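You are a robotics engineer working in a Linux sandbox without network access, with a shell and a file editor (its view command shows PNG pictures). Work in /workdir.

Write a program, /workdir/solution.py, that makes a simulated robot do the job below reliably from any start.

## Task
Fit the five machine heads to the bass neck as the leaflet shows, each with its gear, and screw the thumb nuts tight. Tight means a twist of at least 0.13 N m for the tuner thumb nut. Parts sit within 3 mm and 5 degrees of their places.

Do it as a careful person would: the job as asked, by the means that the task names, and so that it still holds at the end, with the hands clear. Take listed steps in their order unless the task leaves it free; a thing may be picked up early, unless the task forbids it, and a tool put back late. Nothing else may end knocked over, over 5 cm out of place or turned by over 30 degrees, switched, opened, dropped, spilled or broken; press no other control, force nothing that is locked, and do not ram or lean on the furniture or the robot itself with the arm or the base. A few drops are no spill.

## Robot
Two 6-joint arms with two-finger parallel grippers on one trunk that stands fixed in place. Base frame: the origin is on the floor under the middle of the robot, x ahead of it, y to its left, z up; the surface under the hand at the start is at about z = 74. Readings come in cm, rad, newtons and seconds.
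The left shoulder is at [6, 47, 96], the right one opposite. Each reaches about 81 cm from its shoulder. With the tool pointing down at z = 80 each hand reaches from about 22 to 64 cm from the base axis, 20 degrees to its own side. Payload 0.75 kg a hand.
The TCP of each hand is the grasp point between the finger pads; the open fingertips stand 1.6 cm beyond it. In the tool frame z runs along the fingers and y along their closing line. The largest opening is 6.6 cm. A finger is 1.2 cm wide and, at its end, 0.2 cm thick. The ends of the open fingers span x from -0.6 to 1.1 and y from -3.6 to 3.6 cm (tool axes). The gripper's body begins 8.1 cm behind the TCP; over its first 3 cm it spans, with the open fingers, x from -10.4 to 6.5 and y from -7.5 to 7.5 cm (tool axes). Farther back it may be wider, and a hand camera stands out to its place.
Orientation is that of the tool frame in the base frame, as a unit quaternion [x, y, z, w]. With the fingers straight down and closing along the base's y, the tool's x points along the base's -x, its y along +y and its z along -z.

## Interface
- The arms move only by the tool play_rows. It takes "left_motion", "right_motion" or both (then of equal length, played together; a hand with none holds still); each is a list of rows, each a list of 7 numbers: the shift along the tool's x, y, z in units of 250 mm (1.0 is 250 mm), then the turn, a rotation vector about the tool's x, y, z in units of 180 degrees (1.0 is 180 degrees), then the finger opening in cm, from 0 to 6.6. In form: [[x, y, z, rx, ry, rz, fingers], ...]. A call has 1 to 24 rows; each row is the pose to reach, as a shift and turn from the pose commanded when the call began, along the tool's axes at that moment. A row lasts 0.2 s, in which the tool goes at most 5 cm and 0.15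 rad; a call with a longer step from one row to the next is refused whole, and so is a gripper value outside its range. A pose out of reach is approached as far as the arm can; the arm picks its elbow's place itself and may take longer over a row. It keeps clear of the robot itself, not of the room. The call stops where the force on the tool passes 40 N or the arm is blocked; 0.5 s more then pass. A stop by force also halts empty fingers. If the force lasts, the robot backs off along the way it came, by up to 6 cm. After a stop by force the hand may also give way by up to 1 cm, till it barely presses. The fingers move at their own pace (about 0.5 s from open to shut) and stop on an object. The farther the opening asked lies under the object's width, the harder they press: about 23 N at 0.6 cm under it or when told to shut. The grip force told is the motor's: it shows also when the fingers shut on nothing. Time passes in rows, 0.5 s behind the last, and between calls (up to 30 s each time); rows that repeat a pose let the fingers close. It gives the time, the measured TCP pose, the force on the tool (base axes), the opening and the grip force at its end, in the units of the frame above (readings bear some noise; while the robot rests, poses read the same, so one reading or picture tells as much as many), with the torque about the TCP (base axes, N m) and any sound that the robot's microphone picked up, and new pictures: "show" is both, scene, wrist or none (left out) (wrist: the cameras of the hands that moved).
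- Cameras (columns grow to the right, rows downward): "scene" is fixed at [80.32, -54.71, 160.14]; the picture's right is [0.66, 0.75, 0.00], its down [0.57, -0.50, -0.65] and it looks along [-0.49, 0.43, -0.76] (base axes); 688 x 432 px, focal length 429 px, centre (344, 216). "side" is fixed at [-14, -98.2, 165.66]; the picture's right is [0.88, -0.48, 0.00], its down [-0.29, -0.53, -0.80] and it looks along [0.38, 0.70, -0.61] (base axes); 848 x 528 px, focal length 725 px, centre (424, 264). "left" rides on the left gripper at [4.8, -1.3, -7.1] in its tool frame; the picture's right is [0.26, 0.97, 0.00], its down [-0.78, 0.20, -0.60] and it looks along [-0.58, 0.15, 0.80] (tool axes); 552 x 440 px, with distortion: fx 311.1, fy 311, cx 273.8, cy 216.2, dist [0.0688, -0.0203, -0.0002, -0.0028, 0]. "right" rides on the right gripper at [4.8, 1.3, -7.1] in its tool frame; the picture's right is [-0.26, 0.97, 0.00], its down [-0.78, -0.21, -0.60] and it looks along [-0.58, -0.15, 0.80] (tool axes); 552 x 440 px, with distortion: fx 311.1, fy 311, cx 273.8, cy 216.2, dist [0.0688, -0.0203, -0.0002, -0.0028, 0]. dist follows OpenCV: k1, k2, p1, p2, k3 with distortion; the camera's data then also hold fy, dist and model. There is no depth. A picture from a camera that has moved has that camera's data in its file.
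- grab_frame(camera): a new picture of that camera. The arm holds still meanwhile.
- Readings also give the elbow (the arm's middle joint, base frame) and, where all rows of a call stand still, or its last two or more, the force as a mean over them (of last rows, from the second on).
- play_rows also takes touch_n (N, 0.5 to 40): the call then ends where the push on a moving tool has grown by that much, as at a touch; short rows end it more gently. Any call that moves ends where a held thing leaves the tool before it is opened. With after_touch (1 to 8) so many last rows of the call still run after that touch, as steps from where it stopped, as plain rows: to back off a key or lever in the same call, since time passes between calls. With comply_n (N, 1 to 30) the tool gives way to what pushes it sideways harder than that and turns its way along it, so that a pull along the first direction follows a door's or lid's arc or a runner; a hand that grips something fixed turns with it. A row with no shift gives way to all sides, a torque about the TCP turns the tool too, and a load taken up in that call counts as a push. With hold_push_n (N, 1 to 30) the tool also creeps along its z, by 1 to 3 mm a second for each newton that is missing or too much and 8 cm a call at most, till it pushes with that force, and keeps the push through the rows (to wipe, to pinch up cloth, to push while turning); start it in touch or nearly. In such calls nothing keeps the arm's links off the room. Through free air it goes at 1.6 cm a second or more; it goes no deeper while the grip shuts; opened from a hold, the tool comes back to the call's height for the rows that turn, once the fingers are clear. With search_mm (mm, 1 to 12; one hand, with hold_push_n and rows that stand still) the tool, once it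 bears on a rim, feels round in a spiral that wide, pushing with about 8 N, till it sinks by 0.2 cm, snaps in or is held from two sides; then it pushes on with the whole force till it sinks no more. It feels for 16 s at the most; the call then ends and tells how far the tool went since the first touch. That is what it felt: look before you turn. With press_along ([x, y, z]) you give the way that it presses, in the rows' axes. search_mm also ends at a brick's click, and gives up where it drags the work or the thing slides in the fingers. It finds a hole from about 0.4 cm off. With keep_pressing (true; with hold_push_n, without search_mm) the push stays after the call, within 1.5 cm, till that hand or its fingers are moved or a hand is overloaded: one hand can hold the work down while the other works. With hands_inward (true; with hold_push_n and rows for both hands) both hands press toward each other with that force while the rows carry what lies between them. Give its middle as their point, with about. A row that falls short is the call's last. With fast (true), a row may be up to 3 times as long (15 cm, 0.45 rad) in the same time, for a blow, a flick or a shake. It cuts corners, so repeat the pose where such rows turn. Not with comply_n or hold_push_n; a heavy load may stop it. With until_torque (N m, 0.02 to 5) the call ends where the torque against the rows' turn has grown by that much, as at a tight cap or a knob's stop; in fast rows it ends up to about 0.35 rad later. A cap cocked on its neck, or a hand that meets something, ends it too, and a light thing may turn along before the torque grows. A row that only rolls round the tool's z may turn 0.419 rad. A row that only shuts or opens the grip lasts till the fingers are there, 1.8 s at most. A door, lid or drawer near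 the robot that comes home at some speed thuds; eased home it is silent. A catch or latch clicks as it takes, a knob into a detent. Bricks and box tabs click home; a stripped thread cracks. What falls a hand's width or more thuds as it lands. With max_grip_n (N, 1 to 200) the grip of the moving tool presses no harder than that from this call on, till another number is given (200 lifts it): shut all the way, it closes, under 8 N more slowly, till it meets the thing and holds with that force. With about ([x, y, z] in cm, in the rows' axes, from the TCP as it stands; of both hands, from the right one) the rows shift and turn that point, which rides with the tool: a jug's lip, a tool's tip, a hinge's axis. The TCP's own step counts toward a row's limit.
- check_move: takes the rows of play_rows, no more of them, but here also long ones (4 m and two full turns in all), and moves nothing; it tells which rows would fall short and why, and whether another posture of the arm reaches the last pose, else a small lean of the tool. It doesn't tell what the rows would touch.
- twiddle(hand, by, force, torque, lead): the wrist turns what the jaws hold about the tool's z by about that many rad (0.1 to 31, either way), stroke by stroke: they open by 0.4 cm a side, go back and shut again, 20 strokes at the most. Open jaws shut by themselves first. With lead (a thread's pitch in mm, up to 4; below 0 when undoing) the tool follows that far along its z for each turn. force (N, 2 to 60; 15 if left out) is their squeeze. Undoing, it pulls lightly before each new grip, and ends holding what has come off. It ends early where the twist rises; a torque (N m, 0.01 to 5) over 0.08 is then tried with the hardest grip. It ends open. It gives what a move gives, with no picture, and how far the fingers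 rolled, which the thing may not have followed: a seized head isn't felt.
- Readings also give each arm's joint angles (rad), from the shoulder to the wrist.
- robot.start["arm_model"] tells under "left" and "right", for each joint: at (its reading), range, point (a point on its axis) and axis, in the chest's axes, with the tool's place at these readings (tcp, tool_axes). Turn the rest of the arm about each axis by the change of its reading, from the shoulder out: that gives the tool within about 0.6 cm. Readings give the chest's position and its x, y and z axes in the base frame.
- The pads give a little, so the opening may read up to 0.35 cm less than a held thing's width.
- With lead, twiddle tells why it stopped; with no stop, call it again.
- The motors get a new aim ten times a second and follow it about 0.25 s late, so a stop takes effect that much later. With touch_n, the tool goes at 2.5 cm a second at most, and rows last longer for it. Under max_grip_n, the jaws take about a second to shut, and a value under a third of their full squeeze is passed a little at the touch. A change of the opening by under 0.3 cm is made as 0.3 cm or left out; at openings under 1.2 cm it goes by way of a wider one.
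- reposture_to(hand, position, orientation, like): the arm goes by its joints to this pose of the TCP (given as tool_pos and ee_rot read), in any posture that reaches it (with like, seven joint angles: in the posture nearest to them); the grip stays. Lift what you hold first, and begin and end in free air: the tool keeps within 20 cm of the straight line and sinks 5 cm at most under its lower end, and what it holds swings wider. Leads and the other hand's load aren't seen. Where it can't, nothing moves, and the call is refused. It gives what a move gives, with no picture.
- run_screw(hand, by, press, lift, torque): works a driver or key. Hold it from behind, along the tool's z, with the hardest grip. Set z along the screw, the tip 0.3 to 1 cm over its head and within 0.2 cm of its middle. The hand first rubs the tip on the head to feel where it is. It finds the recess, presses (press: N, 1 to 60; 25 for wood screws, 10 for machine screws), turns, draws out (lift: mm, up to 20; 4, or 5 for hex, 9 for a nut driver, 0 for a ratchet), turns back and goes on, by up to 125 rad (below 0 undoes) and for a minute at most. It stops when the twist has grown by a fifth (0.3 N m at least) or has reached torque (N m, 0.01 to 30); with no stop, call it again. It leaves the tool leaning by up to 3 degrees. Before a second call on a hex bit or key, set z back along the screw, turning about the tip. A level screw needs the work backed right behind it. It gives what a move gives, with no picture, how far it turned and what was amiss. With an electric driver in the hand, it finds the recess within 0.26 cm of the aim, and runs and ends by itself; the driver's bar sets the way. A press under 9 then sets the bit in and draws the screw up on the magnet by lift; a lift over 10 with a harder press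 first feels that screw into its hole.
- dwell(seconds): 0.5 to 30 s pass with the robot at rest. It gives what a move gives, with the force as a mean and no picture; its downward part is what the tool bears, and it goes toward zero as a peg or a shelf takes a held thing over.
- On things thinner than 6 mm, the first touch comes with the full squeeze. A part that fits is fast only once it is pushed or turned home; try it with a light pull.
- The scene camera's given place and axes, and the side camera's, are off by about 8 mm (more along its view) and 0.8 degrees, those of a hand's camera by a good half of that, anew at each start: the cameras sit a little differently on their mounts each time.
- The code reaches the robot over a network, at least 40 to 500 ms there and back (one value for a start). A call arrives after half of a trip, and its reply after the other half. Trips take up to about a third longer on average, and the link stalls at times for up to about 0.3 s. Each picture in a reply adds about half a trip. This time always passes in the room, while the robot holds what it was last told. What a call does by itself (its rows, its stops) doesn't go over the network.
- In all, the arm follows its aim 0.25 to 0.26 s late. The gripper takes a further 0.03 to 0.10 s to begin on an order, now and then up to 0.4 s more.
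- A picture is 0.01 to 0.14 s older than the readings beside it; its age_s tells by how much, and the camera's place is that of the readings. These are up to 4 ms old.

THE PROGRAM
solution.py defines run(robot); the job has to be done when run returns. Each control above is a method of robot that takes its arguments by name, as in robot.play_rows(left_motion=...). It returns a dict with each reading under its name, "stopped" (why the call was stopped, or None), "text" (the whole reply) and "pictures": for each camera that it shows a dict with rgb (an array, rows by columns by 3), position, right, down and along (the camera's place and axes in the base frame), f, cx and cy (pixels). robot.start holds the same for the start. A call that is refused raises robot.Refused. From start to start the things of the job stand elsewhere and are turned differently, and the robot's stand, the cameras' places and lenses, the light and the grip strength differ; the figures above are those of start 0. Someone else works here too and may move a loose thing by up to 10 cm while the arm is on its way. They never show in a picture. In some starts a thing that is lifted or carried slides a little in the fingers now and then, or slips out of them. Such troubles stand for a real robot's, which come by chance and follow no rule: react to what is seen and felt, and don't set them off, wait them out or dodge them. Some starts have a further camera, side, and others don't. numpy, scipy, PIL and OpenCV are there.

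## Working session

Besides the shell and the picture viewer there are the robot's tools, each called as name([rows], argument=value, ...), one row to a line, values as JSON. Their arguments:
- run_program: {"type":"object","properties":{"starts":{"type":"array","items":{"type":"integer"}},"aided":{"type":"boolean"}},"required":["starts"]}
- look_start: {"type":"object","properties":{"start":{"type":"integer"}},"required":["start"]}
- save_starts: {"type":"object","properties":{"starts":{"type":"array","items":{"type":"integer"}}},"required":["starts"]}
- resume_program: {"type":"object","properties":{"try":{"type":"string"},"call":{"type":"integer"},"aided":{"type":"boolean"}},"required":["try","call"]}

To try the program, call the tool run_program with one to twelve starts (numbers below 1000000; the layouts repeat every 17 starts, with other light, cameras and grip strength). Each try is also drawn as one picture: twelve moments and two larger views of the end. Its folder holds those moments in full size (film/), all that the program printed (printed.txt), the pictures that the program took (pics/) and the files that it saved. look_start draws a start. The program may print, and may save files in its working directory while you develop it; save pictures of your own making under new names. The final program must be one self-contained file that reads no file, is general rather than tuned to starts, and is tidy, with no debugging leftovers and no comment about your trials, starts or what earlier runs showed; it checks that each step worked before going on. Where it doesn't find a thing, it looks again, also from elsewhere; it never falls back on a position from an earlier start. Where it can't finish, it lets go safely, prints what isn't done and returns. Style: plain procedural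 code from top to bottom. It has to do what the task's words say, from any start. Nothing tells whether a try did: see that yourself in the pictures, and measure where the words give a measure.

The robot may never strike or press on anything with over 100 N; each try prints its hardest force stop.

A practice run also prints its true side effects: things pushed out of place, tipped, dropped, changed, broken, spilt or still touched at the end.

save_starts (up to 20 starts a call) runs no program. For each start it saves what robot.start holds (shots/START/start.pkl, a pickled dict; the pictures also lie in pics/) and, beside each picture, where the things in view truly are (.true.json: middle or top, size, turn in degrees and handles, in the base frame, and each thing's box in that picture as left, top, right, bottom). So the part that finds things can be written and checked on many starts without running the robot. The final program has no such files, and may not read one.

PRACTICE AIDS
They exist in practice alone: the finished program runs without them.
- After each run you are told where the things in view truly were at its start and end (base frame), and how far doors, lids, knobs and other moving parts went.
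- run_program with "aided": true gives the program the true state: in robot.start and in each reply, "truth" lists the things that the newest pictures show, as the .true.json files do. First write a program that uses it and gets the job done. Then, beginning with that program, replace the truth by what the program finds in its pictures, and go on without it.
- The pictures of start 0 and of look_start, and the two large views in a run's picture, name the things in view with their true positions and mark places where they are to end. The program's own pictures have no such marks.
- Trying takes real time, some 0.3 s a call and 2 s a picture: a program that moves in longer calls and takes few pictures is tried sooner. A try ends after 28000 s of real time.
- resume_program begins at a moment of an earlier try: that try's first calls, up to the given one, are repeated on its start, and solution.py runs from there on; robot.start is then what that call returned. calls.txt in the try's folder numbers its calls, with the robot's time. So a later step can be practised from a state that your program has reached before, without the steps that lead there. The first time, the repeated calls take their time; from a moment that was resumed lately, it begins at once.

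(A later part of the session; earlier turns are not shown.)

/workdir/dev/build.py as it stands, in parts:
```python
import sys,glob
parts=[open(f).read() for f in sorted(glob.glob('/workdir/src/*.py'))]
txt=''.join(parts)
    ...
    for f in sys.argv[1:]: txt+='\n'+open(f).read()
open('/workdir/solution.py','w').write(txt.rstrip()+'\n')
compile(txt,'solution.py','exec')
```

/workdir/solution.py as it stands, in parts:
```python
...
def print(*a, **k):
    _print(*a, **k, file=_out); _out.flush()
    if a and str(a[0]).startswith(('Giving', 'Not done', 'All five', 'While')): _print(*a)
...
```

```bash
cd /workdir; grep -v '^   stroke\|^   firm\| lower \| lift \|   hold\|last look' runs/054_start17/out.txt | cut -c1-220 | head -90
```

```text
checkpoint black0_0 call 612 clock 1217.0
Trying again: no thumb nut lies where one was seen
checkpoint black0_1 call 618 clock 1230.9
UNCOVER 652 gear 3
662 t1344 r at part at [ 1.85 14.79 81.25] F [-4.4 -4.9  2.3] M [ 0.12 -0.06  0.06] w 3.60 g 0 miss [ 0.1  -0.02 -0.08] [-0.3 -0.2  0. ] 
663 t1346 r shut at [ 1.86 14.79 81.2 ] F [3.2 3.5 2.9] M [-0.05  0.09  0.11] w 2.57 g 32 miss [ 0.11 -0.02 -0.13] [-0.2 -0.3  0. ] 
UNCOVER 678 machine head 3
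686 t1396 l at part at [ 1.81 16.19 81.07] F [-9.6 12.6  1.3] M [ 0.16  0.06 -0.03] w 1.92 g 0 miss [ 0.02 -0.   -0.03] [ 0.2 -0.1 -0.1] 
687 t1397 l shut at [ 1.82 16.11 81.08] F [2.1 1.3 3.5] M [ 0.24  0.05 -0.05] w 0.62 g 32 miss [ 0.03 -0.08 -0.03] [-0.  -0.2 -0. ] 
CLEAR? [-1.1 13.  75.9] 1.1295848555300112 inf
717 t1476 r at part at [-2.1  13.13 77.35] F [-6.3 -9.8  3.1] M [-0.05  0.08  0.05] w 2.48 g 0 miss [-0.05 -0.03 -0.03] [ 0.   0.2 -0.1] 
718 t1478 r shut at [-2.07 13.15 77.36] F [-5.6 -9.9  3.4] M [-0.02  0.05  0.08] w 1.58 g 32 miss [-0.02 -0.01 -0.02] [ 0.1  0.2 -0.2] 
checkpoint metal3_0 call 735 clock 1515.0
PLAN 742 t1544 machine head 3 left plate 20.0 [-10.8  15.9  77.6] tilt 57.0 [ 1.9 15.4 79.6] 0.39 q 0.80
750 t1565 l at part at [-10.59  16.63  78.99] F [-5.2  7.4  3.5] M [ 0.03  0.07 -0.06] w 4.22 g 0 miss [ 0.08  0.05 -0.04] [-0.  -0.1 -0.1] 
751 t1566 l shut at [-10.64  16.54  78.97] F [-5.7  7.2  4.3] M [ 0.08 -0.16  0.19] w 3.01 g 32 miss [ 0.03 -0.04 -0.06] [-0.   0.  -0.4] 
   holes []
IN machine head after 0 [-0.06  0.05  2.55]
SEAT machine head 3 [-0.03 -0.    0.07] [0.1 0.4 0.2] q 0.88
checkpoint brass3_0 call 774 clock 1609.1
PLAN 781 t1629 gear 3 right rim 10.0 [-10.4   4.   75.3] tilt 0.0 [ 1.8 15.4 80.2] 0.03 q 0.81
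790 t1650 r at part at [-10.42   3.35  77.02] F [-6.6 -4.7  2.2] M [-0.1   0.05 -0.04] w 3.69 g 0 miss [-0.07 -0.   -0.01] [-0.1  0.1  0.2] 
791 t1651 r shut at [-10.39   3.38  77.02] F [-5.6 -6.   2.4] M [ 0.14 -0.05  0.02] w 2.57 g 32 miss [-0.04  0.03 -0.01] [0.1 0.2 0.3] 
   stud q 0.86 [ 0.02 -0.    0.02]
IN gear after 0 [-0.06 -0.05 -0.16]
806 t1672 r feel gear at [ 1.59 14.68 81.89] F [ -8.6 -11.    2. ] M [ 0.14 -0.07 -0.05] w 1.89 g 0 miss [-0.16 -0.07 -0.04] [-0.2  0.3 -0.1] 
SEAT gear 3 [ 0.03 -0.04  0.07] [-3.2  1.4 -0.6] q 0.76
checkpoint black0_2 call 813 clock 1687.2
PLAN 819 t1701 thumb nut 0 left rim -28.0 [-13.8   8.8  75.3] tilt 0.0 [ 6.1 17.4 80.6] 0.32 q 0.84
829 t1725 l at part at [-13.74   9.02  77.29] F [ 2.4 -3.   2.9] M [ 0.13  0.04 -0.01] w 2.91 g 0 miss [-0.02 -0.01 -0.06] [-0.   0.1  0.2] 
830 t1726 l shut at [-13.77   9.06  77.27] F [-4.1  9.2  3.9] M [-0.12 -0.05  0.08] w 1.67 g 32 miss [-0.05  0.03 -0.08] [0.1 0.1 0.2] 
   stud q 0.68 [ 0.1  -0.06 -0.02]
   hangs? down 0.69 up 0.47 by 0.87
IN thumb nut after 0 [ 0.08 -0.16  0.01]
850 t1757 l first turn, half 0.79 rim 0.19 at [ 6.17 17.31 82.51] F [-17.2  13.5   4.4] M [-0.09  0.03  0.18] w 1.58 g 32 
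SEAT thumb nut 0 [0.06 0.15 0.68] [-0.3 -1.5  0.1] q 0.72
checkpoint black0_3 call 862 clock 1794.5
TIGHTEN 862 t1794 0 left lean -35.0 half 0.79 cost 0.18
   stud q 0.64 [ 0.23 -0.23 -0.06]
SEAT thumb nut 0 [-0.    0.11  0.31] [ 0.1 -1.3 -0.7] q 0.73
SEAT thumb nut 0 [ 0.03 -0.18  0.  ] [ 0.2 -0.1 -0.3] q 0.74
END 984 2109.9
```

```bash
cd /workdir && cp -r src old/src10 && cat > dev/final.py <<'E'
import glob,re
txt=''.join(open(f).read().rstrip('\n').lstrip('\n')+'\n\n\n' for f in sorted(glob.glob('/workdir/src/*.py')))
txt='\n'.join(l for l in txt.split('\n') if not l.rstrip().endswith('# DEV'))
txt=re.sub(r'\n{4,}','\n\n\n',txt).rstrip()+'\n'
compile(txt,'solution.py','exec')
assert 'DEV' not in txt
import sys
open(sys.argv[1] if len(sys.argv)>1 else '/workdir/solution.py','w').write(txt)
print(len(txt.split('\n')),'lines')
E
python3 dev/final.py /tmp/final.py; awk 'length>120' /tmp/final.py | wc -l; awk 'length>130' /tmp/final.py | wc -l;  awk 'length>140' /tmp/final.py | wc -l; python3 -m pyflakes /tmp/final.py 2>&1 | head; python3 -m black --version; python3 -m pycodestyle --version; python3 -m autopep8 --version; python3 -m yapf --version; awk 'length>120 {print FILENAME":"FNR": "$0}' src/*.py | grep -v '# DEV$' | cut -c1-200
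```

```text
2107 lines
60
14
1
python3.13: No module named pyflakes
src/30_camera.py:30:     return SimpleNamespace(hand=hand, q=q, width=arm.width, K=K, dist=np.array(picture["dist"], float), rgb=rgb, maps={},
src/35_room.py:11:     return SimpleNamespace(T=pose(R, (start + end) / 2), half=np.array([radius, radius, norm(end - start) / 2]), round=True)
src/35_room.py:17:     return placed(pose(rot_z(np.arctan2(along[1], along[0])), [*start, 0]), [box([0, 0, low], [norm(along), width, high])])[0]
src/35_room.py:25:     return [SimpleNamespace(T=s.T, half=np.maximum(s.half - by, np.minimum(s.half, 0.2)), round=s.round) for s in solids]
src/35_room.py:40:             x, y, z = (np.hypot(x, y) - half[0], -enough, z - half[2]) if s.round else (x - half[0], y - half[1], z - half[2])
src/35_room.py:49: HEADSTOCK_EDGE = np.array([(6.3, 3), (8.3, 7.3), (8.5, 17), (7.5, 22.5), (4.6, 26.2), (1.5, 26.2), (-0.2, 23.5), (-0.3, 16), (-1, 8.3), (1.6, 3)])
src/35_room.py:52:     box([0.3, -1.5, 75], [7.6, 1.5, 78.1]), box([-1, -47, 75], [9, -41, 78.2]), box([1.6, 3, 77.6], [6.3, 23.6, NECK_TOP])] + [
src/35_room.py:153:         if k == len(path) - 1 or max(*gap(last, poses[k + 1]) / np.array([4.2, 0.125]), *abs(path[k + 1] - q) / 0.25) > 1:
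src/40_holes.py:14: CALIBRATION_SPREAD = np.array([0.1, 0.02, 0.02, 0.06, 0.06, 0.04, 0.6, 0.6, 0.6, 0.009, 0.009, 0.009, 300, 300, 1, 0.15, 0.15, 0.05])
src/40_holes.py:28:             if 0.35 * long < short and long < 60 and abs(cv2.contourArea(contour) / (np.pi * short * long / 4) - 1) < 0.1:
src/45_survey.py:38:         apart = np.min([np.ones(len(choices))] + [norm(directions - unit(camera(view)[:3, 3] - target), axis=1) for view in views], 0)
src/45_survey.py:39:         travel(hand, choices[np.argmax(apart - 0.1 * abs(joints - arm.q).max(1) + 0.3 * np.minimum(slack(joints), 0.4))])
src/50_shapes.py:17:     return [plate, np.vstack([drum(0.69, -3.01, 0), circle(0.62, 24, -3.08)]), drum(0.33, 0.17, 0.82), drum(0.21, 0.82, 1.5),
src/50_shapes.py:24:     name="machine head", look="metal", size=7.0, faint=0.38, clear=0.48, middle=np.array([1.5, 1.0, 0.0]), pieces=head_pieces(),
src/50_shapes.py:25:     solids=[box([-1.54, -1.45, 0], [1.54, 2.53, 0.18]), rod([0, 0, -3.15], [0, 0, 0], 0.7), rod([0, 0, 0], [0, 0, 1.6], 0.34),
src/50_shapes.py:29:     core=np.vstack([corners((-1.1, 0, 1.1), (-1, 0.5, 2), [0.1]), corners((-0.3, 0.3), [0], (-1, -1.8, -2.7)), [[0, 0, 1.1]],
src/50_shapes.py:33: AXIS_TURNS = np.array([np.eye(3)] + [rot_z(a) @ rot_y(tilt) for tilt in (0.5, 1.0, np.pi / 2) for a in np.arange(12) * np.pi / 6])
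src/50_shapes.py:35:     name="gear", look="brass", size=2.7, faint=0.5, clear=0.5, middle=np.array([0, 0, 0.35]), pieces=[drum(1.31, 0, 0.7, n=40)],
src/50_shapes.py:90:             like = np.maximum(grey * ramp(green, 180, 150) * ramp(shade, 1.0, 0.8), np.interp(shade, [0.12, 0.26, 0.44], [1, 0.5, 0]))
src/50_shapes.py:165:     return hull_mask(view, [cv2.convexHull(project(view, apply(M, piece)).astype(np.float32))[:, 0] for piece in shape.pieces])
src/55_find.py:4: WOOD_CUTS = {z: (distance(WOOD, np.stack(np.meshgrid(np.arange(-10, 20, 0.2), np.arange(-55, 55, 0.2), [z]), -1)[:, :, 0]) < 0.1)
src/55_find.py:30:     return (np.exp(total / np.maximum(count, 0.01)) - 0.08).reshape(points.shape[:-1]) * (count > 0.5).reshape(points.shape[:-1])
src/55_find.py:45:     field *= (distance(solids_of([part for part in rivals(shape) if part.seat is None]), points, 1.0) > 0.6).all(2, keepdims=True)
src/55_find.py:47:     top = ndimage.gaussian_filter(field.max(2), shape.size / 4 / cell) - ndimage.gaussian_filter(field.max(2), shape.size * 0.7 / cell)
src/55_find.py:55:     like = np.concatenate([likeness(view, shape.look)[silhouette(view, M @ T, shape) > hidden(view)] for view, M in views])
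src/55_find.py:63:     field = evidence(views, shape.look, near + np.stack(np.meshgrid(steps, steps, steps, indexing="ij"), -1), 0.2).ravel()
src/55_find.py:83:     return pegs[0] if pegs else pose(p=near * [1, 1, 0] + line[distance(BENCH + WOOD, line) < 0.01, 2].max(initial=TABLE_TOP) * UP)
src/55_find.py:154:         inner, outer = (np.median(sample(bright, project(view, apply(M @ T, circle(r, 16, z)))[None])) for r in (0.12, 0.52))
src/55_find.py:248:     if part.quality < shape.clear or not plausible(part, T) or overlaps(shape, T, [other for other in alike if other.seat is not None]):
src/55_find.py:263:         if other is not part and middle_of(other)[2] > middle_of(part)[2] - 0.2 and norm(middle_of(other) - middle_of(part)) < 12:
src/60_grasps.py:17:             grasps.append(SimpleNamespace(name=name, T=T, width=width, opening=width + 2 * play_, cost=cost + 0.3 * lean ** 2))
src/60_grasps.py:38:         grasps += pinches("post", pose(rot_z(a) @ rot_y(np.pi / 2), [0, 0, -1.9]), 0.5, (0, 180), LEANS[4:-4:2], 1.38, 0.6, 0.6)
src/60_grasps.py:52:         grasps += pinches("side", middle @ pose(rot_y(np.pi / 2), along * UP), 0.3, (0, 180), LEANS[6:-6], 1.75, 0.35, cost)
src/60_grasps.py:65: # How each part is laid down for another grasp, the best way first; and further ways, from which it may topple into that one.
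src/60_grasps.py:66: HEAD.rests, HEAD.detours = tilted([0.1, -0.844, 0.527]), tilted([0.2, -0.98, 0]) + tilted([-0.45, -0.3, 0.84]) + tilted([0, -0.14, -0.99])
src/60_grasps.py:97:             beside = np.minimum(room(shifted(T[k], 0.4 * UP), points, solids, 0.45), room(backed(T[k], 3), points, solids, 0.45))
src/60_grasps.py:109:             table[:, own] = grasp_costs(hand, [choices[k][1] for k in own], (places[:, None] @ spins).reshape(-1, 4, 4), solids, rise)
src/60_grasps.py:130:     """For each choice of hand and grasp, the best stroke about a stud: its cost, the nut's pose midway, half its length."""
src/60_grasps.py:136:         costs = np.vstack([np.max([np.roll(table, k, 0) for k in range(-half, half + 1)], 0) + extra for half, extra in STROKES.items()])
src/60_grasps.py:150:     spots = corners((-12, -9), range(4, 29, 6), [0]) if shape is HEAD else corners((-13.5, -10.5), range(-8, 23, 6), [0])
src/60_grasps.py:157:     places = places[(distance(solids, points).min(1) > (1.2 if shape is HEAD else 2.5)) & (points[..., 0].min(1) > -16.5)]
src/60_grasps.py:164:         costs, poses = (row[0] for row in easiest(part.shape, choices, part.T[None], eased(solids, give), part.shape.rise))
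src/60_grasps.py:168:         costs[k] += sum(0.7 * (gap(T, poses[k] @ grasp.T) < np.array([2, 0.35])).all() for other, T in job.failed if other == hand)
src/60_grasps.py:175:     usable = [np.argsort(row + job.random.uniform(0, 1.5, len(row)))[:min(np.isfinite(row).sum(), count)] for row in table]
src/60_grasps.py:190:     return SimpleNamespace(hand=choices[k][0], grasp=choices[k][1], start=poses[0, k], end=poses[place, k], last=place == 1,
src/65_handle.py:264:     """Thread the gear onto the stud and let it slide down. If the fingers feel it still up on the shoulder, do it again."""
src/70_screw.py:58:     """Run a nut down its stud, then go on by short strokes until the hardest grip slips over its corners. Gives the hand."""
src/80_job.py:32:     """Look from two sides, or more if that leaves a doubt, whether a part is on its seat, at most this much too high."""
src/80_job.py:37:         T, quality = refit(part, views, [0.3, 0.3, 0.5, tilt, tilt, tilt], (10, 8, 6, 4, 3, 2), shifted(goal, 0.25 * UP))
src/80_job.py:60:     hanging = [axes_for(lean, bearing, bearing + roll) @ arm.hold[:3, :3] for lean in (0.1, 0.45) for roll in (-1, 0, 1)]
src/80_job.py:108:     return [pose(R, middle - R @ PADDLE) for middle in middles for face in facing for R in face @ SPINS[np.r_[-6:7:2], :3, :3]]
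src/80_job.py:122:                   distance(solids[len(BENCH):], apply(T, body) + np.vstack([shifts, UP, 2 * UP, 3 * UP])[:, None]).min() > 0.4]
src/80_job.py:124:             costs = np.max([easiest(HEAD, choices, shifted(np.array(starts), by), solids, 3)[0] for by in shifts[[0, length // 2, -1]]], 0)
src/80_job.py:128:                 best = total.min(), heads[head], SimpleNamespace(hand=choices[k][0], grasp=choices[k][1], end=starts[start]), shifts[-1]
src/80_job.py:181:     """The seats without a nut whose machine heads must come off to take a gear or nut from the mat, or to push a nut with."""
src/80_job.py:185:     apart = {seat: norm(apply(head.T, PADDLE) - middle_of(part)) for seat, head in heads.items() if not fitted(NUT, seat)}
src/80_job.py:187:     costs = [reach_cost(part, FURNITURE + solids_of([heads[seat] for seat in heads if seat not in bare[:count]])) for count in range(4)]
src/80_job.py:191:     return bare[:1] + [seat for seat in bare[1:2] if apart[seat] < 8] if part.shape is NUT and np.isinf(costs[0]) else []
src/80_job.py:266:     job.arm = {hand: SimpleNamespace(calibration=np.r_[np.zeros(12), 46.0, -14.0, np.zeros(4)], views=[], casts=[np.zeros(3)],
src/80_job.py:322:             print("Not done at hole %d: %s" % (seat + 1, "no " + ", ".join(lacking) if lacking else "the thumb nut isn't tight"))
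python3.13: No module named black
python3.13: No module named pycodestyle
python3.13: No module named autopep8
python3.13: No module named yapf
```

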